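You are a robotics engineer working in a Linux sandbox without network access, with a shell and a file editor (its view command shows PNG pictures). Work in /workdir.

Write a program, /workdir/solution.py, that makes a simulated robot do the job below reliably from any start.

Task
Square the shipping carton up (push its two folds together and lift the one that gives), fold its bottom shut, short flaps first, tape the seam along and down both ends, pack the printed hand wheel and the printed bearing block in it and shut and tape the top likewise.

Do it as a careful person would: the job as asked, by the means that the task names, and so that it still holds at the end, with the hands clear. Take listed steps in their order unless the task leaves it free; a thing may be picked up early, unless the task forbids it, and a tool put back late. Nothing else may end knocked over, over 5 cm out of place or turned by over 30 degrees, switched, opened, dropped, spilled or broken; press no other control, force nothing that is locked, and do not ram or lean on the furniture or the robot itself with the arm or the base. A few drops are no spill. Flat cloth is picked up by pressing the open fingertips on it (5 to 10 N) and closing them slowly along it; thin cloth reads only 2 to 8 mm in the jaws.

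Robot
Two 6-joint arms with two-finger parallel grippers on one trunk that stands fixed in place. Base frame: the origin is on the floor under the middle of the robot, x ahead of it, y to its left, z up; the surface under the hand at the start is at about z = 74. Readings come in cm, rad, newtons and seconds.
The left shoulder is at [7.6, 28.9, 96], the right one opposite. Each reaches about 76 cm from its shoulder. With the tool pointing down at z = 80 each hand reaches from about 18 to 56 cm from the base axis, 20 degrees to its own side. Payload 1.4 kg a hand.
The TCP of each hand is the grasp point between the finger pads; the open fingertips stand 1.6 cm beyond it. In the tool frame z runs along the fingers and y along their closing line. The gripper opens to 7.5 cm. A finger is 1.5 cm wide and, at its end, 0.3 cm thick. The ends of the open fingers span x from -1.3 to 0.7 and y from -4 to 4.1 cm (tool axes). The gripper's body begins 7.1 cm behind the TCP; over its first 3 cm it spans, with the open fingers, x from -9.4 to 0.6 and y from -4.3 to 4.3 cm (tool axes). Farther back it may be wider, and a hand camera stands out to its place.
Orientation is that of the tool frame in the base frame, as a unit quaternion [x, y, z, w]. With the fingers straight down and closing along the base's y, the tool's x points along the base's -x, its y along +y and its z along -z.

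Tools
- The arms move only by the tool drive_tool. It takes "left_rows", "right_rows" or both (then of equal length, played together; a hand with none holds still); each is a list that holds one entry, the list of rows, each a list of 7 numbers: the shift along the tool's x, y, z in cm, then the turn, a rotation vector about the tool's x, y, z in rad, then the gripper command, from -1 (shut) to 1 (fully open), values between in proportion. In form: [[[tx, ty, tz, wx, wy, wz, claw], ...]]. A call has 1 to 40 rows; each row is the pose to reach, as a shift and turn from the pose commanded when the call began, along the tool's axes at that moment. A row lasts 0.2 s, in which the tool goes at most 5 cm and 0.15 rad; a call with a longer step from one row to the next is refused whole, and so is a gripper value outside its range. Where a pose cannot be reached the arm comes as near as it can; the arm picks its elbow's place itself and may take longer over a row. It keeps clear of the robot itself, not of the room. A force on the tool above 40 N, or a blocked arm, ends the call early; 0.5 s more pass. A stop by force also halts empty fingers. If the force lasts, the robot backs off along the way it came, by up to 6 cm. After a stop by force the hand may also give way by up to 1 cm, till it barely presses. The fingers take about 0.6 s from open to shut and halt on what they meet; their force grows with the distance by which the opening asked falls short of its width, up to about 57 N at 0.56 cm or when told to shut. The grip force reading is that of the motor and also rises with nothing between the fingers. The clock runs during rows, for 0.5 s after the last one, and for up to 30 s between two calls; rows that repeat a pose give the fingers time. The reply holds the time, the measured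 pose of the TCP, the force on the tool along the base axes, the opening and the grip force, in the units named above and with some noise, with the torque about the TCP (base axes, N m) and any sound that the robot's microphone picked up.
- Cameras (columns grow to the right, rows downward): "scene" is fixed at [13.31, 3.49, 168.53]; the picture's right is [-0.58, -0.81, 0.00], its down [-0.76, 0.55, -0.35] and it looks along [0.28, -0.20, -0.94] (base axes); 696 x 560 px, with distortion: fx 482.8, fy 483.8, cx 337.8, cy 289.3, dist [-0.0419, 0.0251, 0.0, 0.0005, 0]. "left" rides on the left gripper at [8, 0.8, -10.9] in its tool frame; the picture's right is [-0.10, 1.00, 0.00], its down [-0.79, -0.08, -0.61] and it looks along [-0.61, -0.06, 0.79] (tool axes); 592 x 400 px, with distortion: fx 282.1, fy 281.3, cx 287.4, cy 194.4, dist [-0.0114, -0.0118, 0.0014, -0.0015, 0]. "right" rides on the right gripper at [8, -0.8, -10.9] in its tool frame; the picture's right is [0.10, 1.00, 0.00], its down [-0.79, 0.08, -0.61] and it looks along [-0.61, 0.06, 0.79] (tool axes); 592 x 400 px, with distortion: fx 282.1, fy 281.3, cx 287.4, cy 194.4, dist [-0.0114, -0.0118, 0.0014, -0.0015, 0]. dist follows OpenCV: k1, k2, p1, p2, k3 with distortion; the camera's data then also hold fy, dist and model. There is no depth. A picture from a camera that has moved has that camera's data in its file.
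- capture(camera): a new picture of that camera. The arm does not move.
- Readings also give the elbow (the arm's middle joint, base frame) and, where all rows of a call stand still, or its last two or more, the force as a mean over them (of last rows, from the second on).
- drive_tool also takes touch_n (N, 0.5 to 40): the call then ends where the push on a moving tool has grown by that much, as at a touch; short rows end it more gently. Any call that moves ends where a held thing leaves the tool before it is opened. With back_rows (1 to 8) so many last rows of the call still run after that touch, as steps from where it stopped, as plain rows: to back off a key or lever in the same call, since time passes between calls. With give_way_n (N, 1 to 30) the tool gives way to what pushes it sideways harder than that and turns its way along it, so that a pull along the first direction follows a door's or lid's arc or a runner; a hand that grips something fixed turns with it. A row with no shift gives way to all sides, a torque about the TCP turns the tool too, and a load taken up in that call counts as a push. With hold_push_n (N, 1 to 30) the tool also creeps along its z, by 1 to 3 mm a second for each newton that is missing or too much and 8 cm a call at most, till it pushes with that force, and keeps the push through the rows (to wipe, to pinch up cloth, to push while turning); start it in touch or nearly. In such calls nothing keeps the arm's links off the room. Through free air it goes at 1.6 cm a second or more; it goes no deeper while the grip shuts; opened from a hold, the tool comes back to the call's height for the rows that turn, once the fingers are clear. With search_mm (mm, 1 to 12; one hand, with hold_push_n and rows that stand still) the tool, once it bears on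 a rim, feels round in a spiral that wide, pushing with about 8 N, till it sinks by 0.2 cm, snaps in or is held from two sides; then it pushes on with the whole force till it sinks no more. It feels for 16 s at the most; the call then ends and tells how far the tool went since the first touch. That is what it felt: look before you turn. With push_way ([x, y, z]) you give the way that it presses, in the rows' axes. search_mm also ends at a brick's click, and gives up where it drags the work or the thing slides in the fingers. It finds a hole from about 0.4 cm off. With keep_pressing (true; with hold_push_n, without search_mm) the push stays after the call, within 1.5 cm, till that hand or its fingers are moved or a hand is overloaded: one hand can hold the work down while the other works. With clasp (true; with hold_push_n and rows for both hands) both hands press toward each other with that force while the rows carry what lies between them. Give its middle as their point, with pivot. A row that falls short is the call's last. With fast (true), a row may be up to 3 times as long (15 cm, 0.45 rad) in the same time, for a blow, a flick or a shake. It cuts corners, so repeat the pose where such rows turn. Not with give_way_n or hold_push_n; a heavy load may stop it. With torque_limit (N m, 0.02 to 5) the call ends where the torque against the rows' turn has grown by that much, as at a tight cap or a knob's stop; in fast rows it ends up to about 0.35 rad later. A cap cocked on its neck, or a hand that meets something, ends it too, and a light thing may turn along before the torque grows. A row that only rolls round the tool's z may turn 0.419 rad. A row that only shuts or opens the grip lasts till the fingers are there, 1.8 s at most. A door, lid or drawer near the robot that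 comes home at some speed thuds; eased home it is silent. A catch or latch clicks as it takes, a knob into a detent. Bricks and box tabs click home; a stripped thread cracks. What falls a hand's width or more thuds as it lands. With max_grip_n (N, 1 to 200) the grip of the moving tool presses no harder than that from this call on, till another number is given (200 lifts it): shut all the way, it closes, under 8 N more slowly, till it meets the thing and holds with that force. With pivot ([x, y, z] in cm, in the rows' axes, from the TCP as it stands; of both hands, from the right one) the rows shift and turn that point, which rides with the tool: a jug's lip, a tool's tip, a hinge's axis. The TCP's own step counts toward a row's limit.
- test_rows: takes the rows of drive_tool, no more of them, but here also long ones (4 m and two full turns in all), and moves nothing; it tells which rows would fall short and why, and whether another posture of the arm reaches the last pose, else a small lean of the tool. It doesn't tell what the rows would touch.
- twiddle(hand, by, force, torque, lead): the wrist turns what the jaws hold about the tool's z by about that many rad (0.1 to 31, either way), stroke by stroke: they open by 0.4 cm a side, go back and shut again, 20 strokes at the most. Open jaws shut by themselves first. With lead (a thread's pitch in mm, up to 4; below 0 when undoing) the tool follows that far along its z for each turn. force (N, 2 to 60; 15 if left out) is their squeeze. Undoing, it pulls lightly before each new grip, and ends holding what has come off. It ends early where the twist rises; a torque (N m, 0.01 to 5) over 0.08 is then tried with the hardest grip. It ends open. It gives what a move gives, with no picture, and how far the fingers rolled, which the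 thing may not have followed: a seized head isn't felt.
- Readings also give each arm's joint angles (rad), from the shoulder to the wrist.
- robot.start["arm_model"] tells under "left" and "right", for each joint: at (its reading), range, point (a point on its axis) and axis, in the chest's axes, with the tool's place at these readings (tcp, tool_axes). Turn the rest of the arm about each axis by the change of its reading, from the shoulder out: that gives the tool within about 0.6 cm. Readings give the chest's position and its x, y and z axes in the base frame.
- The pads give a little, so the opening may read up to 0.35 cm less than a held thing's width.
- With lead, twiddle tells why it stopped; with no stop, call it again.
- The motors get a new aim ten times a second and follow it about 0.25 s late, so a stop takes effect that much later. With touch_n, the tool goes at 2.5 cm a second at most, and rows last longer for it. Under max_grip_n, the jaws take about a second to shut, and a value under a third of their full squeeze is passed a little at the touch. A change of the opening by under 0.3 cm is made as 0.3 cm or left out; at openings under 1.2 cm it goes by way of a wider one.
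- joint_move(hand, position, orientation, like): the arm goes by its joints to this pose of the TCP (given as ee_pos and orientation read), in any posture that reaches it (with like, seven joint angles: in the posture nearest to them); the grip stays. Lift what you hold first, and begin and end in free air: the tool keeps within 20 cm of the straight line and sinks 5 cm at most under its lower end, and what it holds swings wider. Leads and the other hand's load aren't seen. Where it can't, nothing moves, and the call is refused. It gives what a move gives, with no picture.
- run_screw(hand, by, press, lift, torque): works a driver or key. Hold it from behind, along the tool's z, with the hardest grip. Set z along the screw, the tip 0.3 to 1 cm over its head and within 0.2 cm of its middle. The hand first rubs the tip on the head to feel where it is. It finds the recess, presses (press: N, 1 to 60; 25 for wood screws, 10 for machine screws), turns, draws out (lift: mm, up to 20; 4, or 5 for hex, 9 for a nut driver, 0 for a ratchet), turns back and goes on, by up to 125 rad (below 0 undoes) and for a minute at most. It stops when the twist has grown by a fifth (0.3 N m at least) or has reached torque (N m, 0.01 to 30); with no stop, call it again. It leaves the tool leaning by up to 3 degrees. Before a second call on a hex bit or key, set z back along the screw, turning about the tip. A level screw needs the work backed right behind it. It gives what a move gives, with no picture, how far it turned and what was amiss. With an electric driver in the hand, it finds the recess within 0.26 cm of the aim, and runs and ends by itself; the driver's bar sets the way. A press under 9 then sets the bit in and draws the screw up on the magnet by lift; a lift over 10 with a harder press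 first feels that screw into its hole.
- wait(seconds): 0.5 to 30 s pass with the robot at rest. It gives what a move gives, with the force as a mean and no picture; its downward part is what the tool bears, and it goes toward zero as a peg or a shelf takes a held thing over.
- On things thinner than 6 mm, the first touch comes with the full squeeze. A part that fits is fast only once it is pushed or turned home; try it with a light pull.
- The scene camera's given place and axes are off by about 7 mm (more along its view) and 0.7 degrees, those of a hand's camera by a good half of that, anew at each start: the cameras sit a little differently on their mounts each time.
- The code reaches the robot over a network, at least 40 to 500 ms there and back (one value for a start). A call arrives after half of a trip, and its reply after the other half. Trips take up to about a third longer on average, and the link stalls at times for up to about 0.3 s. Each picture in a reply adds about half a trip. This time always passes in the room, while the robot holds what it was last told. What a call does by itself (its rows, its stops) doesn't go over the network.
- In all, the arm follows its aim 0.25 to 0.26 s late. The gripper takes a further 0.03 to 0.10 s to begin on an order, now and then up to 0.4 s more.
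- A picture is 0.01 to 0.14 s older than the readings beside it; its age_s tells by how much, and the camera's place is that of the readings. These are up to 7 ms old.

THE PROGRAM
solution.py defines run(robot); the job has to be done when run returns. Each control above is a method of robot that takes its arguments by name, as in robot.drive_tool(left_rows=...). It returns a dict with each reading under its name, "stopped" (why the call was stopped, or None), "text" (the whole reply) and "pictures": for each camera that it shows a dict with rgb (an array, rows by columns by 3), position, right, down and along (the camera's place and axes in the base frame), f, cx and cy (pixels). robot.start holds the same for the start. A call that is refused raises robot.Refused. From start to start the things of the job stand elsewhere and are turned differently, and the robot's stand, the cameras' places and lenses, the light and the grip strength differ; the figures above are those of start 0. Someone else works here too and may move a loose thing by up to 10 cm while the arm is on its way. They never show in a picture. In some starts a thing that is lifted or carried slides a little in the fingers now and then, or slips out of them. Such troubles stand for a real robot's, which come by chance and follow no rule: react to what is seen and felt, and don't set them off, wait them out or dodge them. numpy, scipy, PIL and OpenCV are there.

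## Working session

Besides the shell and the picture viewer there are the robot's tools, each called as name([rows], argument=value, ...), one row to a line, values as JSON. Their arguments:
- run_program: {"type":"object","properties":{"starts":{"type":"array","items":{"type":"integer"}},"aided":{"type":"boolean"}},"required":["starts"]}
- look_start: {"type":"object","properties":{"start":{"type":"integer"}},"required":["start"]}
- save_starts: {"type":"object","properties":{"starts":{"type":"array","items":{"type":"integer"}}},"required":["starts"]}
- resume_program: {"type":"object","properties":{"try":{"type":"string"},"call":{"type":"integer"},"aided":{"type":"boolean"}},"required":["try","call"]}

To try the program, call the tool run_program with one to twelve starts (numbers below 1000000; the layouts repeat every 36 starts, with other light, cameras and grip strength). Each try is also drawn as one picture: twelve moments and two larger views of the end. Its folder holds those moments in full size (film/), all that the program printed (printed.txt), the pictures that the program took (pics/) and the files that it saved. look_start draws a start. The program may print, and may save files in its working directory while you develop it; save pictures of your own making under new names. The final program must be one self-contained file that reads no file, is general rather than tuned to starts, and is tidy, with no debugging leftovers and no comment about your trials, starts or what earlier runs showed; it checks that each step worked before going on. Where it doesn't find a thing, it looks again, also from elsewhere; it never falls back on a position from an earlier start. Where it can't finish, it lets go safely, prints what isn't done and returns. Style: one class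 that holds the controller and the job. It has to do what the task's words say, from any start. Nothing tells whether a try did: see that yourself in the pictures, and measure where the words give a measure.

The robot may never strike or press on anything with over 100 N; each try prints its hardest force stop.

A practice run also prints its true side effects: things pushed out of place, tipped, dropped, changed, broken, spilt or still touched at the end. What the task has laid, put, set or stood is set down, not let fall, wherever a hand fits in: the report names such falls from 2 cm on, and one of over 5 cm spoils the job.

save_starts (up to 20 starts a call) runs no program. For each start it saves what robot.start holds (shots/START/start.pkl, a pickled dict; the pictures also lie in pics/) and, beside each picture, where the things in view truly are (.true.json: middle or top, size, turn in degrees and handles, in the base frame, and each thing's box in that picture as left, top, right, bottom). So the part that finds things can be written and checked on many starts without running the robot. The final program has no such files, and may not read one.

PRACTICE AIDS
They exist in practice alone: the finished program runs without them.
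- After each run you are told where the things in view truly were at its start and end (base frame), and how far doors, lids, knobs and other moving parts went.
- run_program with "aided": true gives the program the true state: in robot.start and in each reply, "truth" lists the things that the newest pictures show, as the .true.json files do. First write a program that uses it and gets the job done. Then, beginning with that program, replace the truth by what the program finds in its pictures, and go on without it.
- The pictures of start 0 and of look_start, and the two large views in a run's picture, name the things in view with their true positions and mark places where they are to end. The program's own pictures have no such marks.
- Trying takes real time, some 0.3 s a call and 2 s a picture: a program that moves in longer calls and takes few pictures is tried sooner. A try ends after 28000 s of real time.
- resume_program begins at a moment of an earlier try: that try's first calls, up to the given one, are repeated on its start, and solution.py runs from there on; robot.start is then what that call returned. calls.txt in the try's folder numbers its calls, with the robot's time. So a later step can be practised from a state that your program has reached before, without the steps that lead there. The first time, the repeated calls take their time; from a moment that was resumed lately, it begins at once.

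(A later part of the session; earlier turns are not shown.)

```bash
cd /workdir && wc -l src/*.py solution.py && cat src/2_ctrl.py
```

```text
   281 src/1_geo.py
   281 src/1z_vision.py
   261 src/2_ctrl.py
   231 src/3_see.py
   584 src/4_steps.py
   357 src/5_tape.py
  2130 solution.py
  4125 total
class Job:
    def __init__(self, robot):
        self.robot, self.now = robot, robot.start
        self.slack = {hand: np.zeros(6) for hand in HANDS}
        self.command = {hand: self.read(hand) for hand in HANDS}
        self.width, self.adrift = {hand: 7.5 for hand in HANDS}, set()
        self.load = {hand: None for hand in HANDS}  # balls that cover what a hand holds
        self.put_down, self.way_out = {}, {}  # for a hand, how to be rid of what it holds, and how to leave the work
        self.random = np.random.default_rng(0)
        self.heard, self.trouble = "", "none"
        self.eye, self.lens_error = V(*robot.start["pictures"]["scene"]["position"]), np.zeros(4)
        self.backdrop = None  # the scene camera's first view, without the carton
        self.overhead = unit(self.eye - MIDDLE)[2] > 0.35  # else only the hands' cameras are of use
        self.edge, self.side = 20.0, 30.0  # the table's near and left edges
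        self.leaflet = Thing(V(57, 8, TABLE), 0)  # the middle of its foot
        self.carton, self.seen = None, None  # as it should lie, and as it was last seen
        self.things, self.stands = {}, {}
        self.seen_close = None  # a thing that a hand's camera has just placed better than the scene camera can
        self.gun_home, self.gun_taken = None, False
        self.packed, self.taped, self.rolled = set(), 0, False  # rolled: taped, but not yet seen to be
        self.tries, self.failed_grasps, self.jammed = Counter(), [], False
        self.crease_height = 0.8  # of the flat carton's fold, for the fingertips
        self.trim, self.offset = np.zeros(3), np.zeros(3)  # of the roller: command against reading, reading against truth

    # ---------------------------------------------------------------- controller

    def read(self, hand):
        return V(*self.now[hand + "_ee_pos"]), Rot.from_quat(self.now[hand + "_orientation"]).as_matrix()

    def reading(self, hand):
        return actual(hand, self.read(hand), self.slack[hand])

    def aim(self, hand):
        return actual(hand, self.command[hand], self.slack[hand])

    def joints(self, hand):
        """Joint angles, with the give that the motors don't read."""
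        read, told = inverse(hand, self.reading(hand))[0], inverse(hand, self.aim(hand))[0]
        return read + FLEX * np.clip(read - told, -0.3, 0.3)

    def pose(self, hand):
        return forward(hand, self.joints(hand))

    def tip(self, hand):
        p, R = self.pose(hand)
        return p + R @ TIP

    def play(self, rows, **options):
        """Drives the hands through rows of (pose, opening)."""
        commands = {hand: [(nominal(hand, pose, self.slack[hand]), width) for pose, width in row] for hand, row in rows.items()}
        self.heard = ""
        for first in range(0, max(map(len, rows.values())), 40):
            batch = {hand: commands[hand][first:first + 40] for hand in rows}
            call = {}
            for hand in batch:
                p0, R0 = self.command[hand]
                call[hand + "_rows"] = [[
                    [*map(float, R0.T @ (p - p0)), *map(float, Rot.from_matrix(R0.T @ R).as_rotvec()),
                     float(np.clip(width / 3.75 - 1, -1, 1))] for (p, R), width in batch[hand]]]
            self.now = self.robot.drive_tool(**call, **options)
            self.heard += "".join(line for line in self.now["text"].split("\n") if "heard" in line)
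            stop = self.now["stopped"]
            short = re.search(r"(\w+) hand out of reach.*?row (\d+).*?short by ([\d.]+) cm", self.now["text"])
            for hand in batch:
                poses = [self.command[hand]] + [pose for pose, _ in batch[hand]]
                self.command[hand], self.width[hand] = batch[hand][-1]
                if short:  # that row was the call's last
                    reached, missed = poses[int(short[2]) - 1:][:2]
                    lack = float(short[3]) / max(apart(reached, missed)[0], float(short[3]), 0.01)
                    self.command[hand] = between(missed, reached, lack * (hand == short[1]))
                    self.adrift.add(short[1])
                    if max(apart(self.command[hand], commands[hand][-1][0]) / V(3, 0.3)) > 1:
                        stop = stop or "the " + short[1] + " arm was held back"
            if stop:
                self.command.update({hand: self.read(hand) for hand in (HANDS if self.now["stopped"] else batch)})
                loosed = re.search(r"row (\d+) \((\w+) hand\): the held thing left", stop)
                if not loosed or self.load[loosed[2]] is not None or self.width[loosed[2]] < 1:
                    raise Trouble(stop)
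                done = first + int(loosed[1]) - 1  # open fingers have only left what they pushed
                self.follow({hand: [(*row[done][0], row[done][1])] for hand, row in rows.items()}, hold=0)
                return self.play({hand: row[done:] for hand, row in rows.items()}, **options)

    def settle(self, hand):
        """Rows count from the last command, which is not known after one fell short: this sets it anew."""
        p, R = self.command[hand]
        with suppress(self.robot.Refused):
            self.now = self.robot.joint_move(hand=hand, position=p.tolist(), like=list(self.now[hand + "_joint angles"]),
                                             orientation=Rot.from_matrix(R).as_quat().tolist())
            self.adrift.remove(hand)

    def follow(self, ways, speed=2.0, turn=0.11, hold=1, **options):
        """Moves the hands in step along straight lines. A way is a list of poses, each with an opening or without."""
        last = {hand: (*self.aim(hand), self.width[hand]) for hand in ways}
        rows = {hand: [] for hand in ways}
        for stops in zip(*ways.values()):
            goal = {hand: (*stop, last[hand][2])[:3] for hand, stop in zip(ways, stops)}
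            count = max(1, *[int(np.ceil(max(apart(last[hand], goal[hand]) / V(speed, turn)))) for hand in ways])
            for hand, share in product(ways, np.arange(1, count + 1) / count):
                width = last[hand][2] + share * (goal[hand][2] - last[hand][2])
                rows[hand].append((between(last[hand], goal[hand], share), width))
            last = goal
        self.play({hand: row + row[-1:] * hold for hand, row in rows.items()}, **options)

    def touch(self, hand, goal, lead=1.0):
        """Moves a hand toward a goal in short steps. Tells whether it met something after the lead, in which the
        joints' friction builds up."""
        start = self.aim(hand)
        way, length = unit(goal[0] - start[0]), np.linalg.norm(goal[0] - start[0])
        free = None
        for gone in np.arange(lead, length + 0.2, 0.35):
            self.follow({hand: [between(start, goal, gone / length)]}, speed=0.5, hold=2)
            push = -V(*self.now[hand + "_wrist_force"]) @ way
            free = min(push, 4) if free is None else free
            if push > max(free, 0) + 3.2:
                return True
        return False

    def shifted(self, hand, shift):
        return self.aim(hand)[0] + shift, self.aim(hand)[1]

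    def grip(self, width, *hands, force=200):
        self.play({hand: [(self.aim(hand), width)] * 5 for hand in hands}, max_grip_n=force)
        return min(self.now[hand + "_width"] for hand in hands)

    def wait(self, seconds):
        self.now = self.robot.wait(seconds=seconds)

    # ---------------------------------------------------------------- free moves

    def foot(self, y):
        """How far out the table is free in front of the leaflet."""
        x, middle, _ = self.leaflet.centre
        return x - 1 - sin(self.leaflet.yaw) * np.clip(y - middle, -21, 21)

    def clearance(self, hand, q, width=None, without=(), other=None):
        """Room between an arm at these joint angles and everything else; other is the other arm's joint angles."""
        middles, radii = arm_balls(hand, q, self.width[hand] if width is None else width, self.load[hand])
        x, y, z = np.moveaxis(middles, -1, 0)
        room = [np.where(x > self.edge - radii, z - TABLE, 99),
                np.max([(self.foot(y) - x) * cos(LEAN) + (z - TABLE) * sin(LEAN), z - 101, y - self.leaflet.centre[1] - 22], 0),
                np.where(np.arange(len(radii)) < 4, 99, box_distance(middles, TRUNK)),
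                np.linalg.norm(middles[..., :2] - POST, axis=-1) - POST_RADIUS]
        if self.carton and "carton" not in without:
            room.append(box_distance(middles, carton_box(self.carton)))
        balls = [thing_balls(name, thing) for name, thing in self.things.items() if name not in without]
        for ball in balls:
            room.append((np.linalg.norm(middles[..., None, :] - ball[:, :3], axis=-1) - ball[:, 3]).min(-1))
        if "arm" not in without:
            second = OTHER[hand]
            there, sizes = arm_balls(second, self.joints(second) if other is None else other, self.width[second],
                                     self.load[second])
            room.append((np.linalg.norm(middles[..., None, :] - there[..., None, :, :], axis=-1) - sizes).min(-1) - 1)
        body = np.linalg.norm(middles[..., None, 12:, :] - middles[..., :6, None, :], axis=-1) - radii[:6, None]
        stretch = (middles[..., 10, 0] - 6) * np.cos(q[..., 0]) - (SIDE[hand] * middles[..., 10, 1] - 30) * np.sin(q[..., 0])
        return np.min([(np.min(room, 0) - radii).min(-1), (body - radii[12:]).min((-1, -2)) + 1.5, stretch - 8], 0)

    def route(self, hand, start, goal, other):
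        """Joint angles from start to goal, closely spaced: a straight line, bowed so that it keeps clear of everything."""
        ends = self.clearance(hand, np.array([start, goal]), other=other) - 0.2

        def path(bows, step):
            share = np.linspace(0, 1, int(np.abs(goal - start).max() / step) + 8)[:, None]
            return start + share * (goal - start) + np.sin(np.pi * share * V(1, 2)) @ np.reshape(bows, (-1, 2, 6))

        def lack(q, margin, growth):
            need = np.min([room + growth * np.abs(q - end).max(-1) for room, end in zip(ends, (start, goal))], 0)
            beyond = np.maximum(LOW + 0.01 - q, q - HIGH + 0.01).max(-1)
            return np.maximum(np.minimum(need, margin) - self.clearance(hand, q, other=other), 0) + 30 * np.maximum(beyond, 0)

        def cost(bows):
            q = path(bows, 0.12)
            middles = arm_balls(hand, q, self.width[hand], self.load[hand])[0][..., 12:, :]
            length = np.linalg.norm(np.diff(middles, axis=1), axis=-1).sum(1).mean(-1)
            return length + 0.5 * middles[..., -1, 2].max(1) + 8 * (lack(q, 3, 15) ** 2).sum(1)

        def slope(bows):
            costs = cost(bows + np.vstack([np.zeros(12), 0.005 * np.eye(12)]))
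            return costs[0], (costs[1:] - costs[0]) / 0.005
        if lack(path(np.zeros(12), 0.04), 3, 15).max() < 0.3:
            return path(np.zeros(12), 0.04)[0]
        for spread, margin in ((0, 2), (0.2, 2), (0.35, 1.2), (0.5, 1.2), (0.35, 0.3), (0.7, 0.3), (0.7, 0)):
            tries = self.random.normal(0, spread, (60 if spread else 1, 12)) * np.repeat((1, 0.4), 6)
            bows = minimize(slope, tries[np.argmin(cost(tries))], jac=True, method="L-BFGS-B", options={"maxfun": 25}).x
            if lack(path(bows, 0.04), margin, 3 * margin).max() < 0.3:
                return np.clip(path(bows, 0.04)[0], LOW, HIGH)
        raise Trouble("there is no free way for the " + hand + " arm")

    def travel(self, goals, speed=4.0):
        """Takes the hands through free air to their goals: poses, each with an opening or without."""
        if any(inverse(hand, goal)[1] < 0 for hand, goal in goals.items()):
            raise Trouble("a pose is out of reach")
        at = {hand: np.clip(inverse(hand, self.aim(hand))[0], LOW + 0.01, HIGH - 0.01) for hand in HANDS}
        ends = {hand: inverse(hand, goal)[0] for hand, goal in goals.items()}
        order = sorted(goals, key=lambda hand: -min(3, self.clearance(hand, ends[hand], other=at[OTHER[hand]])))
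        rows, steps = {}, {}
        for hand in order:
            q = self.route(hand, at[hand], ends[hand], at[OTHER[hand]])
            at[hand] = ends[hand]
            poses = list(zip(*forward(hand, q)))
            effort = np.cumsum([0] + [max(apart(a, b) / V(speed, speed / 32)) + 1e-9 for a, b in zip(poses, poses[1:])])
            marks = np.linspace(0, effort[-1], int(effort[-1]) + 2)[1:]
            steps[hand] = np.column_stack([np.interp(marks, effort, joint) for joint in q.T])
        count = max(map(len, steps.values()))
        padded = {hand: np.vstack([q] + [q[-1:]] * (count - len(q))) for hand, q in steps.items()}
        together = len(goals) == 2 and self.clearance("left", padded["left"], other=padded["right"]).min() >= min(
            2, self.clearance("left", padded["left"][[0, -1]], other=padded["right"][[0, -1]]).min() - 0.3)
        for hand in order:
            rows[hand] = [(pose, self.width[hand]) for pose in zip(*forward(hand, (padded if together else steps)[hand]))]
            rows[hand] += [(rows[hand][-1][0], (*goals[hand], self.width[hand])[2])]
        for group in [order] if together else [[hand] for hand in order]:
            self.play({hand: rows[hand] for hand in group})
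        for hand in sorted(self.adrift & set(goals)):
            self.settle(hand)

    def ease(self, hand, poses, width=None, without=("carton", "arm")):
        """How well an arm gets to these poses: at 1 it has room to spare, under 0 it can't."""
        solved = [inverse(hand, pose) for pose in poses]
        reach = min(room for _, room in solved) / 0.15
        if reach < 0:
            return reach - 1
        return min(reach, (self.clearance(hand, np.array([q for q, _ in solved]), width, without).min() + 0.8) / 0.8, 1)

    def best_pair(self, options, width):
        """Of several ways for each hand, the two that the arms can best go at the same time."""
        rated = [[(self.ease(hand, way, width), way, arm_balls(hand, [inverse(hand, pose)[0] for pose in way], width)[0][:, :16])
                  for way in options[hand]] for hand in HANDS]

        def merit(pair):
            (ease, _, left), (other_ease, _, right) = pair
            room = (np.linalg.norm(left[:, :, None] - right[:, None], axis=-1) - RADII[:16, None] - RADII[:16]).min()
            return 2 * min(ease, other_ease, room / 2 - 0.5) + 0.1 * (ease + other_ease)
        return {hand: way for hand, (_, way, _) in zip(HANDS, max(product(*rated), key=merit))}

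    def give_room(self, hand):
        """Takes the other arm out of this one's way."""
        other = OTHER[hand]
        if SIDE[other] * self.aim(other)[0][1] < 35:
            self.travel({other: (V(30, 48 * SIDE[other], 97), Rz(35 * SIDE[other]) @ DOWN)})

    def withdraw(self, hand):
        """Draws a hand straight back from what it touches. Fingers leave the way they point, or upward."""
        if hand in self.way_out:
            self.way_out.pop(hand)()
        if self.clearance(hand, self.joints(hand)) > 3:
            return
        p, R = self.reading(hand)
        self.follow({hand: [(p, R)]}, hold=0)
        if self.load[hand] is None and self.now[hand + "_grasp_force"] > 5 and self.now[hand + "_width"] > 0.1:
            self.grip(4, hand)
        ways = [unit(up * Z - R[:, 2]) for up in (0, 0.5, 1, 3)]
        if self.load[hand] is not None and len(self.load[hand]) > 1:
            ways = [Z] + [unit(heading(angle) + up * Z) for angle in range(0, 360, 45) for up in (0.2, 1)]
        options = []
        for way, length in product(ways, (4, 8, 12, 17)):
            solved = [inverse(hand, (p + share * length * way, R)) for share in (0.3, 0.6, 1)]
            if min(reach for _, reach in solved) > 0:
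                room = np.minimum(self.clearance(hand, np.array([q for q, _ in solved])), 3.5)
                options.append((room @ (0.1, 0.1, 1) - length / 30, (p + length * way, R)))
        if options:
            self.follow({hand: [max(options, key=lambda option: option[0])[1]]}, speed=1.2)
```

```bash
cd /workdir && cat src/4_steps.py | head -c 29000
```

```text
    # ---------------------------------------------------------------- the wheel and the block

    def grasps(self, name, thing, most_tilt=50):
        """Poses from which to take a part, the most upright first."""
        found = []
        yaws = [(thing.yaw + flip + skew, abs(skew)) for flip in (0, 180) for skew in (0, -20, 20)]
        for (yaw, skew), pitch, roll, along in product(
                yaws if name == "block" else [(yaw, 0) for yaw in range(-150, 151, 15)],
                (0, 15, -15, 30, -30, 40, 48), (0, 12, -12), (0, -2.2) if name == "block" else (0,)):
            tilt = np.hypot(pitch, roll)
            if tilt <= most_tilt:
                place = thing.centre * V(1, 1, 0) + (TABLE + 0.9 + abs(roll) / 20) * Z
                place = place + along * heading(thing.yaw) * np.sign(cos(yaw - thing.yaw))
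                R = Rz(yaw) @ Ry(-pitch) @ Rx(roll) @ DOWN
                place = place + (R[:, 2] * V(1, 1, 0)) * 0.8
                cost = abs(pitch) + 2 * abs(roll) + skew - 8 * along + (name == "wheel") * abs(yaw) / 30
                found.append((cost, (place - R @ TIP, R)))
        return [pose for _, pose in sorted(found, key=lambda grasp: grasp[0])]

    def best_grasp(self, name, then, most_tilt=50):
        """The hand and the pose for taking a part, such that then(hand, grip) finds a way on; or None."""
        thing, best = self.things[name], (0, None)
        for pose, hand in product(self.grasps(name, thing, most_tilt), HANDS):
            if inverse(hand, pose)[1] > 0.02:
                ease = self.ease(hand, [pose, self.above(pose)], 7.5, (name, "arm"))
                ease *= 0.5 ** sum(by == hand and max(apart(pose, other) / V(3, 0.5)) < 1 for by, other in self.failed_grasps)
                if ease > best[0]:
                    ease = min(ease, then(hand, self.in_hand(thing, pose))[0])
                best = max(best, (ease, (hand, pose)), key=lambda option: option[0])
                if ease >= 0.7:
                    break
        return best[1]

    @staticmethod
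    def in_hand(thing, pose):
        """A thing's middle and axes in the tool's axes."""
        return pose[1].T @ (thing.centre - pose[0]), pose[1].T @ Rz(thing.yaw)

    def placing(self, hand, name, grip, spot):
        """Ease and pose for setting a part down at a spot."""
        middle, axes = grip
        radial = azimuth(spot - SHOULDER * V(1, -SIDE[hand], 1)) - azimuth(axes[1]) + 90
        options = []
        for off in (0, -25, 25, -50, 50):
            R = Rz(radial + off) @ axes.T
            down = (spot + 0.2 * Z - R @ middle, R)
            options.append((self.ease(hand, [down, self.above(down)], 7, (name, "arm")) - abs(off) / 500, down))
        return max(options, key=lambda option: option[0])

    @staticmethod
    def above(pose, height=6):
        return pose[0] + height * unit(Z - pose[1][:, 2]), pose[1]

    def pick(self, name, then, most_tilt=50):
        """Takes a part. Gives the hand and how it holds the part."""
        grasp = self.best_grasp(name, then, most_tilt)
        if grasp is None:
            raise Trouble("the " + name + " is out of reach")
        (hand, pose), planned = grasp, self.things[name]
        self.failed_grasps.append(grasp)
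        self.give_room(hand)
        self.travel({hand: (*self.above(pose), 7.5)})
        thing = self.see_close(hand, name)
        turn = Rz(thing.yaw - planned.yaw)
        pose = (thing.centre + turn @ (pose[0] - planned.centre), turn @ pose[1])
        self.follow({hand: [self.above(pose, 4), pose]}, speed=1.5)
        del self.things[name]
        if self.grip(0, hand, force=25) < 0.6:
            self.follow({hand: [(*pose, 7.5), self.above(pose)]})
            raise Trouble("the fingers missed the " + name)
        grip = self.in_hand(thing, pose)
        self.failed_grasps.pop()
        self.load[hand] = np.array([[*grip[0], 1.2]])
        self.put_down[hand] = lambda: self.set_down(hand, name, grip, thing.centre)
        self.follow({hand: [self.above(pose)]})
        return hand, grip

    def free_spot(self, name, outlines, hands):
        """The best place for a part outside these outlines and near to these hands, and how much better it is."""
        spots = np.array([self.things[name].centre] + [
            (x, y, TABLE + SIZE[name][2] / 2) for x in np.arange(self.edge + 3.5, 62, 1)
            for y in np.arange(self.side - 3.5, -35, -1) if x < self.foot(y) - 4 or y > self.leaflet.centre[1] + 28])
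        hulls = [cv2.convexHull(np.float32(outline[..., :2]).reshape(-1, 2)) for outline in outlines + [panels(self.carton)]]
        room = np.array([min(-cv2.pointPolygonTest(hull, tuple(spot[:2]), True) for hull in hulls) for spot in spots])
        room -= SIZE[name][0] / 2
        for ball in np.vstack([thing_balls(other, thing) for other, thing in self.things.items() if other != name]):
            room[1:] = np.minimum(room[1:], np.linalg.norm(spots[1:] - ball[:3], axis=1) - ball[3] - 3.5)
        far = sum(np.maximum(np.hypot(spots[:, 0] - 6, spots[:, 1] - 30 * SIDE[hand]) - 54, 0) for hand in hands)
        brink = np.maximum(5.5 - np.minimum(spots[:, 0] - self.edge, self.side - spots[:, 1]), 0)
        merit = np.minimum(room, 2.5) - 0.25 * (far + np.maximum(29 - spots[:, 0], 0)) - 0.3 * brink
        best = 1 + np.argmax((merit - 0.01 * np.linalg.norm(spots - spots[0], axis=1))[1:])
        return spots[best], merit[best] - merit[0]

    def store(self, name, spot):
        hand, grip = self.pick(name, lambda hand, grip: self.placing(hand, name, grip, spot))
        self.set_down(hand, name, grip, spot)

    def set_down(self, hand, name, grip, spot):
        load, self.load[hand] = self.load[hand], None
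        pose = self.placing(hand, name, grip, spot)[1]
        self.load[hand] = load
        self.travel({hand: self.above(pose)}, speed=3)
        self.follow({hand: [pose]}, speed=1.2)
        self.let_go(hand, name)
        self.things[name] = Thing(spot, azimuth(pose[1] @ grip[1][:, 0]))
        self.follow({hand: [self.above(pose)]}, hold=0)

    def let_go(self, hand, name):
        if self.now[hand + "_width"] < 0.6:
            raise Trouble("the " + name + " slipped out")
        self.grip(min(self.now[hand + "_width"] + 1.6, 7.5), hand)
        self.load[hand] = None
        del self.put_down[hand]

    def clear_away(self, outlines):
        """Moves the parts that lie within these outlines or far off."""
        for name in sorted(set(PARTS) & set(self.things), key=lambda part: -self.things[part].centre[0]):
            spot, gain = self.free_spot(name, outlines, ("left",))
            if gain > 1.3:
                self.store(name, spot)

    def packing(self, hand, name, grip):
        """Ease and poses for setting a part on the carton's floor: the block along one long wall, the wheel along the other."""
        middle, axes = grip
        centre, along = self.carton.centre * V(1, 1, 0), heading(self.long_axis())
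        aside = np.cross(Z, along) * (-1 if name == "block" else 1)
        options = []
        for pitch in (0, 8, 15, 20):
            R = leaning(along, pitch)
            tilted = Rot.from_rotvec(np.cross(aside, Z) * np.radians(11)).as_matrix() @ R
            height = TABLE + 2 * BOARD + 0.3 + np.abs((tilted @ axes)[2]) @ SIZE[name] / 2 - (tilted @ middle)[2]
            place = centre + (0.19 * pitch - 0.2) * along
            poses = [(place + (TABLE + 22) * Z, leaning(along, pitch + 12)), (place + (TABLE + 13) * Z, R),
                     (place + aside * (3.2 if name == "block" else 2.2) + height * Z, tilted)]
            level = np.degrees(np.arccos(min((R @ axes)[2, 2], 1)))
            options.append((self.ease(hand, poses, 3.0, ("carton", "arm", name)) - pitch / 200 - level / 150, poses))
        return max(options, key=lambda option: option[0])

    def pack(self, name):
        def then(hand, grip):
            return self.packing(hand, name, grip)
        if not self.best_grasp(name, then, 33):
            self.store(name, self.free_spot(name, [], HANDS)[0])
        hand, grip = self.pick(name, then, 33)
        poses = then(hand, grip)[1]
        self.travel({hand: poses[0]}, speed=3)
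        self.follow({hand: poses[1:]}, speed=1.2)
        if apart(self.reading(hand), poses[2])[0] > 2.5:
            raise Trouble("the " + name + " does not go into the carton")
        self.let_go(hand, name)
        self.packed.add(name)
        self.follow({hand: [poses[1], poses[0]]}, hold=0)
        self.find(name)

    # ---------------------------------------------------------------- the flat carton

    def plan_stands(self):
        """Chooses where the carton stands to be taped, bottom up and top up: a place and a yaw for each."""
        found, things, self.things = self.carton, self.things, {}
        self.load["right"] = self.gun_load(GUN_HOLD, GUN_GRIP)
        least = min(max(self.gun_pose(self.gun_home, DOWN)[0][1] + 29, -15), self.side - 12)
        for top in (False, True):
            def stand(x, y, yaw):
                self.carton = resting((x, y), Rz(yaw) @ (np.eye(3) if top else BOTTOM_UP), 90, (90, 90, 90 * top, 0))
            options, best = [], (-99, None)
            for x, y, yaw in product(max(self.edge + 11.5, 39) + np.arange(0, 7, 1.5),
                                     np.arange(least, min(6, self.side - 11), 2), range(-40, -10, 3)):
                stand(x, y, yaw)
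                q, reach = self.gun_joints(FAR_WAY + NEAR_WAY)
                room = self.clearance("right", q, 2.2, ("carton", "arm")).min()
                options.append((min(room, 12 * reach - 1, 2) - (0.01 if top else 0.1) * y + 0.02 * yaw - 0.05 * x, x, y, yaw))
            for merit, x, y, yaw in sorted(options, reverse=True):
                if merit > best[0]:
                    stand(x, y, yaw)
                    ease = min(self.flap_press()[0], self.anchor_press()[0])
                    stand(x, y, yaw - 5)
                    ease = min(ease, self.fold_way("left", True)[0] + 0.5) if merit + 2 * ease - 2 > best[0] else ease
                    best = max(best, (merit + 2 * ease - 2, (V(x, y, 0), yaw)), key=lambda option: option[0])
            self.stands[top] = best[1]
        self.carton, self.things, self.load["right"] = found, things, None

    def work_room(self):
        """The outlines that the standing carton takes until the parts are packed."""
        (stand, yaw), place = self.stands[False], self.square_place()
        states = [(place, 90, 45), (place, 90, 90), (place, 61, 140), (self.pack_place(), 0, 90)]
        states += [(place + f * (stand - place), 90 + f * wrap(yaw - 90, 180), 90) for f in (0.25, 0.5, 0.75, 1)]
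        return [panels(resting(at, Rz(turn) @ BOTTOM_UP, shear, (0, 0, 0, 0))) for at, turn, shear in states]

    def flat_way(self):
        """Places and yaws through which the flat carton slides to where it can be squared."""
        gun = thing_balls("gun", self.things["gun"])
        start, yaw = self.carton.centre, azimuth(self.carton.axes[:, 2])

        def gun_room(place, turn):
            R = Rz(turn) @ self.fold_grip("right", 0)
            tip = place * V(1, 1, 0) - (LONG + SHORT + 1.5) * heading(turn + 90) + TABLE * Z
            middles, radii = arm_balls("right", inverse("right", (tip - R @ TIP, R))[0], 0)
            return (np.linalg.norm(middles[:, None] - gun[:, :3], axis=-1) - gun[:, 3] - radii[:, None]).min()
        end = V(min(max(45.5, self.edge + 12), self.foot(V(-30, 0)).min() - 14), min(self.side - 30, -17), start[2])
        while gun_room(end, 0) < 2 and end[1] < self.side - 22.5:
            end[1] += 0.5
        if (abs(yaw) < 7 and -1.5 < start[0] - end[0] < 3.5 and -2 < start[1] - end[1] < 4 and start[1] < self.side - 21.5
                and gun_room(start, yaw) > min(0.5, gun_room(end, 0) - 1)):
            return [(start, yaw)]
        best = (-99, None)
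        for bulge in product((0, -3, -6, -9), (0, 3, 6)):
            way = [(start + f * (end - start) + sin(180 * f) * V(*bulge, 0), (1 - f) * yaw) for f in np.linspace(0, 1, 9)]
            room = 2.0
            for place, turn in way[1:-1]:
                box = (place + 2.5 * Z, Rz(turn), V(12.4, 18.3, 3))
                corners = place + V(*product((-12.4, 12.4), (-18.3, 18.3), [0])) @ Rz(turn).T
                room = min(room, (box_distance(gun[:, :3], box) - gun[:, 3]).min(), place[0] - self.edge - 9,
                           (self.foot(corners[:, 1]) - corners[:, 0]).min())
            best = max(best, (room - 0.1 * np.linalg.norm(bulge), way), key=lambda option: option[0])
        return best[1]

    def make_room(self, way):
        outlines = [panels(resting(place, Rz(yaw) @ LYING, 2, (0, 0, 0, 0))) for place, yaw in way]
        place, yaw = way[-1]
        hand = place + np.array(list(product((-2, 3), (18, 23), [0]))) @ Rz(yaw).T
        self.clear_away(outlines + [hand] + self.work_room())

    def slide_along(self, way):
        """Presses on the flat carton with both hands and slides it through places and yaws."""
        yaw = way[0][1]
        spot = heading(90 - np.clip(yaw / 2, -45, 45)) * (12 if abs(yaw) > 45 else 15)

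        def presses(hand, back, tilt):
            tips = np.array([(place + Rz(turn) @ (SIDE[hand] * spot - back * X)) * V(1, 1, 0) for place, turn in way])
            drags = [unit(b - a + 1e-6) for a, b in zip(tips, tips[1:])]
            stops = [(tips[0], 4, 0 * Z), (tips[0], 0.5, 0 * Z), (tips[0], -0.3, -4 * Z),
                     *[(tip + 0.5 * drag, -0.3, 2 * drag - 4 * Z) for tip, drag in zip(tips[1:], drags)],
                     (tips[-1], 0.3, 0 * Z), (tips[-1], 4, 0 * Z)]
            return [(*touching(hand, tip + (TABLE + 0.9 + height) * Z,
                               leaning(unit(tip - V(6, 30 * SIDE[hand], 0)), tilt), force), 0) for tip, height, force in stops]
        ways = {hand: max([(self.ease(hand, presses(hand, back, tilt), 0) - back / 30 - tilt / 300, presses(hand, back, tilt))
                           for back, tilt in product((0, 4) if abs(yaw) < 45 else (0,), (15, 28, 40))],
                          key=lambda option: option[0])[1] for hand in HANDS}
        self.travel({hand: ways[hand][0] for hand in HANDS})
        self.check_carton()
        self.follow({hand: ways[hand][1:-2] for hand in HANDS}, speed=1.2, hold=2)
        self.follow({hand: ways[hand][-2:] for hand in HANDS}, speed=1.2, hold=0)
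        self.carton = resting(way[-1][0], LYING, self.carton.shear, self.carton.flaps)

    def fold_grip(self, hand, yaw, tilt=35):
        """The tool's axes for pushing on a fold of the lying carton."""
        return Rz(yaw) @ Rx(-SIDE[hand] * tilt) @ Ry(-15 * (hand == "right")) @ DOWN

    def at_fold(self, hand, place, force=(0, 0, 0), tilt=35):
        """The command that puts the shut fingertips at a place beside the lying carton."""
        return (*touching(hand, place, self.fold_grip(hand, azimuth(self.carton.axes[:, 2]), tilt), force), 0)

    def set_on_table(self, hand, place):
        """Lowers the fingertips to a place on the table. Gives the place at which the hand feels it."""
        if not self.touch(hand, self.at_fold(hand, place - 1.5 * Z), 2.8):
            raise Trouble("the " + hand + " hand does not find the table")
        return self.tip(hand)

    def open_up(self):
        way = self.flat_way()
        self.make_room(way)
        if len(way) > 1:
            self.slide_along(way)
        else:
            self.crease_height = 0.3 + (self.crease_height + self.open_flat(self.crease_height) - 0.3) % 1.1

    def open_flat(self, height):
        """Pushes the two folds together, lifts the right one and carries it over the top. The right fingertips have
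        to meet the fold at the height of its crease: gives how much higher to try next."""
        left, middle = self.carton.axes[:, 0], self.carton.centre * V(1, 1, 0) + TABLE * Z
        places = {hand: middle + SIDE[hand] * (LONG + SHORT + 1.6) * left for hand in HANDS}
        self.travel({hand: self.at_fold(hand, places[hand] + 4.5 * Z) for hand in HANDS})
        self.check_carton()
        corner, fold = (self.set_on_table(hand, places[hand]) for hand in HANDS)
        fold, start = fold + height * Z, fold
        self.follow({"left": [self.at_fold("left", corner, -3 * Z)], "right": [self.at_fold("right", fold + 0.3 * Z)]})
        for way in np.arange(0.35, 7.5, 0.35):
            self.follow({"right": [self.at_fold("right", fold + way * left)]}, hold=2)
            met = way > 1 and V(*self.now["right_wrist_force"]) @ left < -4
            if met:
                break
            fold[2] += np.clip(start[2] + height - self.tip("right")[2], -0.3, 0.3) * 0.6
        fold, span = self.tip("right"), np.linalg.norm(self.tip("left") - self.tip("right"))

        def arc(angle, force, out=0):
            place = fold + 2 * SHORT * left + (2 * SHORT + out) * (Z * sin(angle) - left * cos(angle))
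            return self.at_fold("right", place, force * unit(corner - place))
        if met:
            stops = ((0, 5), (7, 8), (10, 14), (10, 19), (20, 17), (34, 12))
            self.follow({"right": [arc(*stop) for stop in stops],
                         "left": [self.at_fold("left", corner, -3 * Z - 0.6 * force * left) for _, force in stops]}, speed=0.5, hold=2)
        stiff = met and np.linalg.norm(self.tip("left") - self.tip("right")) > span - 1.6
        if not met:
            way = [self.at_fold("right", fold + 4 * Z)]
        elif stiff:
            self.follow({"right": [arc(20, 8)], "left": [self.at_fold("left", corner, -2 * Z)]}, speed=1, hold=0)
            way = [arc(3, 3), arc(2, 0, 2), arc(15, 0, 3)]
        else:
            self.follow({"right": [arc(45, 6), arc(65, 2), arc(85, 2, -0.8), arc(107, 2, -1.2)],
                         "left": [self.at_fold("left", corner, -2 * Z, tilt) for tilt in (35, 40, 48, 52)]}, speed=1)
            self.wait(25)
            way = [arc(85, 0, -0.8), arc(65, 0), arc(52, 0), arc(47, 0, 4)]
            self.carton = resting(corner - left * (LONG + 4.4), self.carton.axes, 55, self.carton.flaps)
        self.follow({"right": way}, speed=1, hold=0)
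        self.follow({"left": [self.shifted("left", 2 * left + 4 * Z)]}, hold=0)
        return 0.15 if stiff else -0.1 if met else -0.23

    def stand_up(self):
        """Takes the lying carton by the uppermost flap of its near end and stands it on its far end."""
        carton, options = self.carton, []
        taped = carton.axes[0, 2] < 0
        away = carton.axes[:, 2] * (-1 if taped else 1)
        if taped:
            end, deep, tall, back = self.pack_place(), 2 * LONG, 2 * WALL - 0.4, 0
        else:
            end, deep, tall, back = self.square_place(), 2 * SHORT * sin(carton.shear), FLAP + 2 * WALL, SHORT * cos(carton.shear)
        yaw = azimuth(away)
        for hand, aside, steep, flat in product(HANDS[::-1], (0,) if taped else (0, 2.5, -2.5), (80, 74), (10, 16, 22, 30)):
            def hold(share, tipped, pitch, lift=0.0, width=0.0, out=0.0):
                R = Rz(yaw * (1 - share)) @ Ry(min(pitch, steep)) @ frame(X, SIDE[hand] * Y)
                swing = deep * sin(min(tipped, flat - 10)) * away
                hinge = ((1 - share) * (first + swing) + share * last) * V(1, 1, 0)
                height = TABLE + BOARD / 2 + deep * cos(tipped) + tall * sin(tipped) + lift
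                return hinge + height * Z - (4.9 + out) * R[:, 2], R, width
            first = carton.centre + Rz(yaw) @ V(0.4 * taped - WALL, aside - back, 0)
            last = end + V(deep / 2, aside - back, 0)
            sink = 0.4 - 4.9 * sin(flat)
            way = [hold(0, 0, flat + 14, sink + 3, 7, 5.5), hold(0, 0, flat + 7, sink - 1.8, 7, 5.5), hold(0, 0, flat, sink, 7),
                   hold(0, 0, flat, sink, 2.5), hold(0, flat - 10, flat), hold(0.1, flat - 2, flat), hold(0.35, 36, 40, 0.5), hold(0.55, 52, 55, 1),
                   hold(0.75, 70, 72, 1.5), hold(1, 90, 80, 2.5), hold(1, 90, 80, 1.6)]
            leave = [hold(1, 90, 76, 0, 4.5, 3), hold(1, 90, 66, 0, 4.5, 5.5)]
            options.append((self.ease(hand, way + leave, 4.5) - flat / 100 - abs(aside) / 100, hand, way, leave))
        _, hand, way, leave = max(options, key=lambda option: option[0])
        self.give_room(hand)
        self.travel({hand: way[0]})
        self.check_carton()
        self.follow({hand: way[1:4]}, speed=1.5, hold=0)
        self.follow({hand: way[4:5]}, speed=1, hold=0, max_grip_n=30)
        self.pinch(hand)
        self.follow({hand: way[5:]}, speed=1.2, turn=0.08, hold=2)
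        self.grip(4.5, hand)
        self.follow({hand: leave}, speed=1.5, hold=0)
        self.carton = resting(end, Ry(90) @ Rz(-yaw) @ carton.axes, carton.shear, carton.flaps)

    def pinch(self, *hands):
        if self.grip(0, *hands, force=30) < 0.12:
            self.grip(5, *hands)
            self.follow({hand: [self.above(self.aim(hand))] for hand in hands}, hold=0)
            raise Trouble("the fingers missed the flap")

    # ---------------------------------------------------------------- the standing carton

    def long_axis(self, near=0):
        return near + wrap(azimuth(self.carton.axes[:, 0]) - near, 180)

    def rim(self):
        """The middle of the carton's upper end, level with the hinges of the long flaps."""
        return self.carton.centre + WALL * Z

    def top_is_up(self):
        return self.carton.axes[2, 2] > 0.5

    def flap(self, inward):
        """The angle of the upper flap that folds this way."""
        return self.carton.flaps[int(self.top_is_up()), np.argmax(np.array([Y, -X, -Y, X]) @ self.carton.axes.T @ inward)]

    def set_flaps(self, long, angle):
        flaps = self.carton.flaps.copy()
        flaps[int(self.top_is_up()), 1 - long::2] = angle
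        self.carton = self.carton._replace(flaps=flaps)

    def stands_at(self, place, yaw, leeway=1.0):
        return abs(wrap(yaw - self.long_axis(), 180)) < 4.5 * leeway and np.linalg.norm((place - self.rim())[:2]) < 1.8 * leeway

    def turn(self, place, yaw):
        """Takes the standing carton by a long flap and sets it at this place, with its long axis along this yaw."""
        start, options = self.rim(), []
        shift = (place - start) * V(1, 1, 0)
        least = wrap(yaw - self.long_axis(), 180)
        for twist, hand, wall, lean, tilt in product([least] + [least - np.sign(least) * 180] * int(abs(least) > 50),
                                                     HANDS[::-1], (1, -1), (1, -1), (25, 12, 38)):
            along = heading(self.long_axis())
            R = leaning(lean * along, tilt)
            bent = self.flap(wall * np.cross(along, Z))
            spot = wall * (SHORT - 3 * sin(bent)) * np.cross(Z, along) - 2 * lean * along + 6.2 * Z
            way = [(start + spot + 4.5 * Z - 2 * lean * along, R, 4.9), (start + spot, R, 4.9)]
            way += [(start + f * shift + Rz(f * twist) @ spot + min(1, 8 * f, 8 - 8 * f) * Z, Rz(f * twist) @ R, 0)
                    for f in np.linspace(0.1, 1, 10)]
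            way.append((way[-1][0] + 4.2 * Z - Rz(twist) @ along * 2 * lean, way[-1][1], 4.9))
            cost = abs(twist) / 1000 + abs(tilt - 25) / 200 + max(abs(bent) - 10, 0) / 8
            options.append((self.ease(hand, way, 4.9) - cost, hand, way, twist))
        _, hand, way, twist = max(options, key=lambda option: option[0])
        self.give_room(hand)
        self.travel({hand: way[0]})
        self.check_carton()
        self.follow({hand: way[1:2]}, speed=1.5)
        self.pinch(hand)
        self.follow({hand: way[2:-1]}, speed=1.5, turn=0.1, hold=2)
        self.grip(4.9, hand)
        self.follow({hand: way[-1:]}, speed=1.5, hold=0)
        self.carton = self.carton._replace(centre=self.carton.centre + shift, axes=Rz(twist) @ self.carton.axes)

    def twist(self):
        """Both hands take the short flaps, bend the walls past square for a time, and tuck the flaps in at square,
        with the pads of the outer fingers, which don't slip."""
        start, yaw, shear = self.rim(), self.long_axis(90), self.carton.shear
        shift = (self.square_place() - start) * V(1, 1, 0)
        over = 140 if shear < 95 else 70
        stops = [(0, shear, 4.5, 6), (0, shear, 0, 6), *[(f, shear + f * (over - shear), 0.5, 0) for f in np.linspace(0, 1, 6)],
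                 (1, (over + 92) / 2, 0.5, 0), (1, 92, 0, 0)]
        tucks = [(0, 5.7, 0, 0), (15, 5.7, 3, 12), (30, 5.7, 8, 16), (45, 5.6, 14, 18), (60, 5.5, 20, 19), (80, 5.3, 24, 21),
                 (100, 5.1, 25, 22), (70, 5.3, 20, 5), (40, 5.7, 12, 0), (10, 9.5, 5, 0)]

        def grips(hand, tilt):
            poses, inward = [], -SIDE[hand] * Y
            for share, angle, lift, width in stops:
                turn = yaw + share * (90 - yaw) - 0.6 * max(angle - 92, 0)
                wall = heading(turn + angle - 180)
                place = start + share * shift + SIDE[hand] * LONG * heading(turn) + (5.8 + lift) * Z - (1 + lift / 2.5) * wall
                poses.append((place, leaning(wall, tilt), width))
            for angle, radius, bend, moment in tucks:
                place = start + shift - LONG * inward - 0.4 * Z + radius * (inward * sin(angle) + Z * cos(angle))
                R = Rx(-SIDE[hand] * bend) @ leaning(X, np.interp(angle, (20, 70), (tilt, 10)))
                force = (inward * cos(angle) - Z * sin(angle)) * moment / radius
                poses.append((*touching(hand, place, R, force, V(0, SIDE[hand] * 1.9, 1.6)), 3.8))
            return poses
        ways = self.best_pair({hand: [grips(hand, tilt) for tilt in (20, 10, 30, 40)] for hand in HANDS}, 4.5)
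        self.travel({hand: ways[hand][0] for hand in HANDS})
        self.check_carton()
        self.follow({hand: ways[hand][1:2] for hand in HANDS}, speed=1.5)
        self.pinch(*HANDS)
        self.follow({hand: ways[hand][2:8] for hand in HANDS}, speed=1.2, turn=0.1)
        for _ in range(2):
            self.wait(29 if shear < 70 else 8)
        self.follow({hand: ways[hand][8:10] for hand in HANDS}, speed=1.2, turn=0.1, hold=2)
        self.grip(3.8, *HANDS)
        self.carton = resting(start + shift, Rz(90) @ BOTTOM_UP, 90, (0, 0, 0, 0))
        self.follow({hand: ways[hand][10:14] for hand in HANDS}, speed=1, hold=0)
        self.jammed = self.tip("left")[1] - self.tip("right")[1] > 14.5
        if self.jammed:
            self.follow({hand: [way[9][:2], (way[9][0] + 4.5 * Z, way[9][1])] for hand, way in ways.items()}, speed=1, hold=0)
            raise Trouble("the short flaps don't fold")
        self.follow({hand: ways[hand][14:] for hand in HANDS}, speed=1, hold=0)
        self.set_flaps(0, 50)

    def spread(self):
        """Bends the long flaps outward from within, one with each hand: leaning in, they bar the short ones."""
        along = heading(self.long_axis(90))

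        def pushes(hand, far, tilt):
            out, R = SIDE[hand] * far * np.cross(along, Z), leaning(-SIDE[hand] * along, tilt)
            stops = [(28, 11, 0), (28, 6, 0), (0, 5.6, 0), (-10, 5.6, 3), (-20, 5.6, 4), (0, 5.6, 0), (28, 6, 0), (28, 11, 0)]
            return [(*touching(hand, self.rim() + (SHORT - 0.3 - 5.6 * sin(angle)) * out + height * Z, R, force * out), 0)
                    for angle, height, force in stops]
        ways = max((self.best_pair({hand: [pushes(hand, far, tilt) for tilt in (35, 45, 55)] for hand in HANDS}, 0)
                    for far in (1, -1)), key=lambda pair: min(self.ease(hand, pair[hand], 0) for hand in HANDS))
        self.travel({hand: ways[hand][0] for hand in HANDS})
        self.follow({hand: ways[hand][1:5] for hand in HANDS}, speed=1, hold=10)
        self.follow({hand: ways[hand][5:] for hand in HANDS}, speed=1.2, hold=0)
        self.jammed = False

    def inward(self, hand, long):
        """The way in which the flap on a hand's side folds."""
        return -SIDE[hand] * heading(self.long_axis(0) + 90 if long else self.long_axis(90))

    def fold_way(self, hand, long, fresh=HANDS):
        """Ease, and stops in and out, for one hand to fold the flap on its side. Fresh creases are broken in turn,
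        while the other hand backs the light carton: low on its own flap, where that won't give, or on the wall."""
        inward = self.inward(hand, long)
        hinge = self.rim() - inward * SHORT if long else self.rim() - inward * LONG - 0.4 * Z

        def on_flap(angle, radius, share, gap=0.3):
            normal = inward * cos(angle) - Z * sin(angle)
            tilt = 52 if long else np.interp(angle, (25, 75, 145), (50, 35, 23))
            return (hinge + radius * (inward * sin(angle) + Z * cos(angle)) - gap * normal, tilt,
                    normal * share * CREASE[long] / radius)

        def backing(depth, height, angle, radius, share, gap=0.3):
            return hinge + height * Z + (depth - gap) * inward, 50, inward * cos(angle) * share * CREASE[long] / radius
        clear = (0, 5.8, 0, 2.5)
        half = [clear, (0, 5.8, 0, 0.8), (14, 5.8, 1.1), (28, 5.9, 1.5), (42, 5.8,
```

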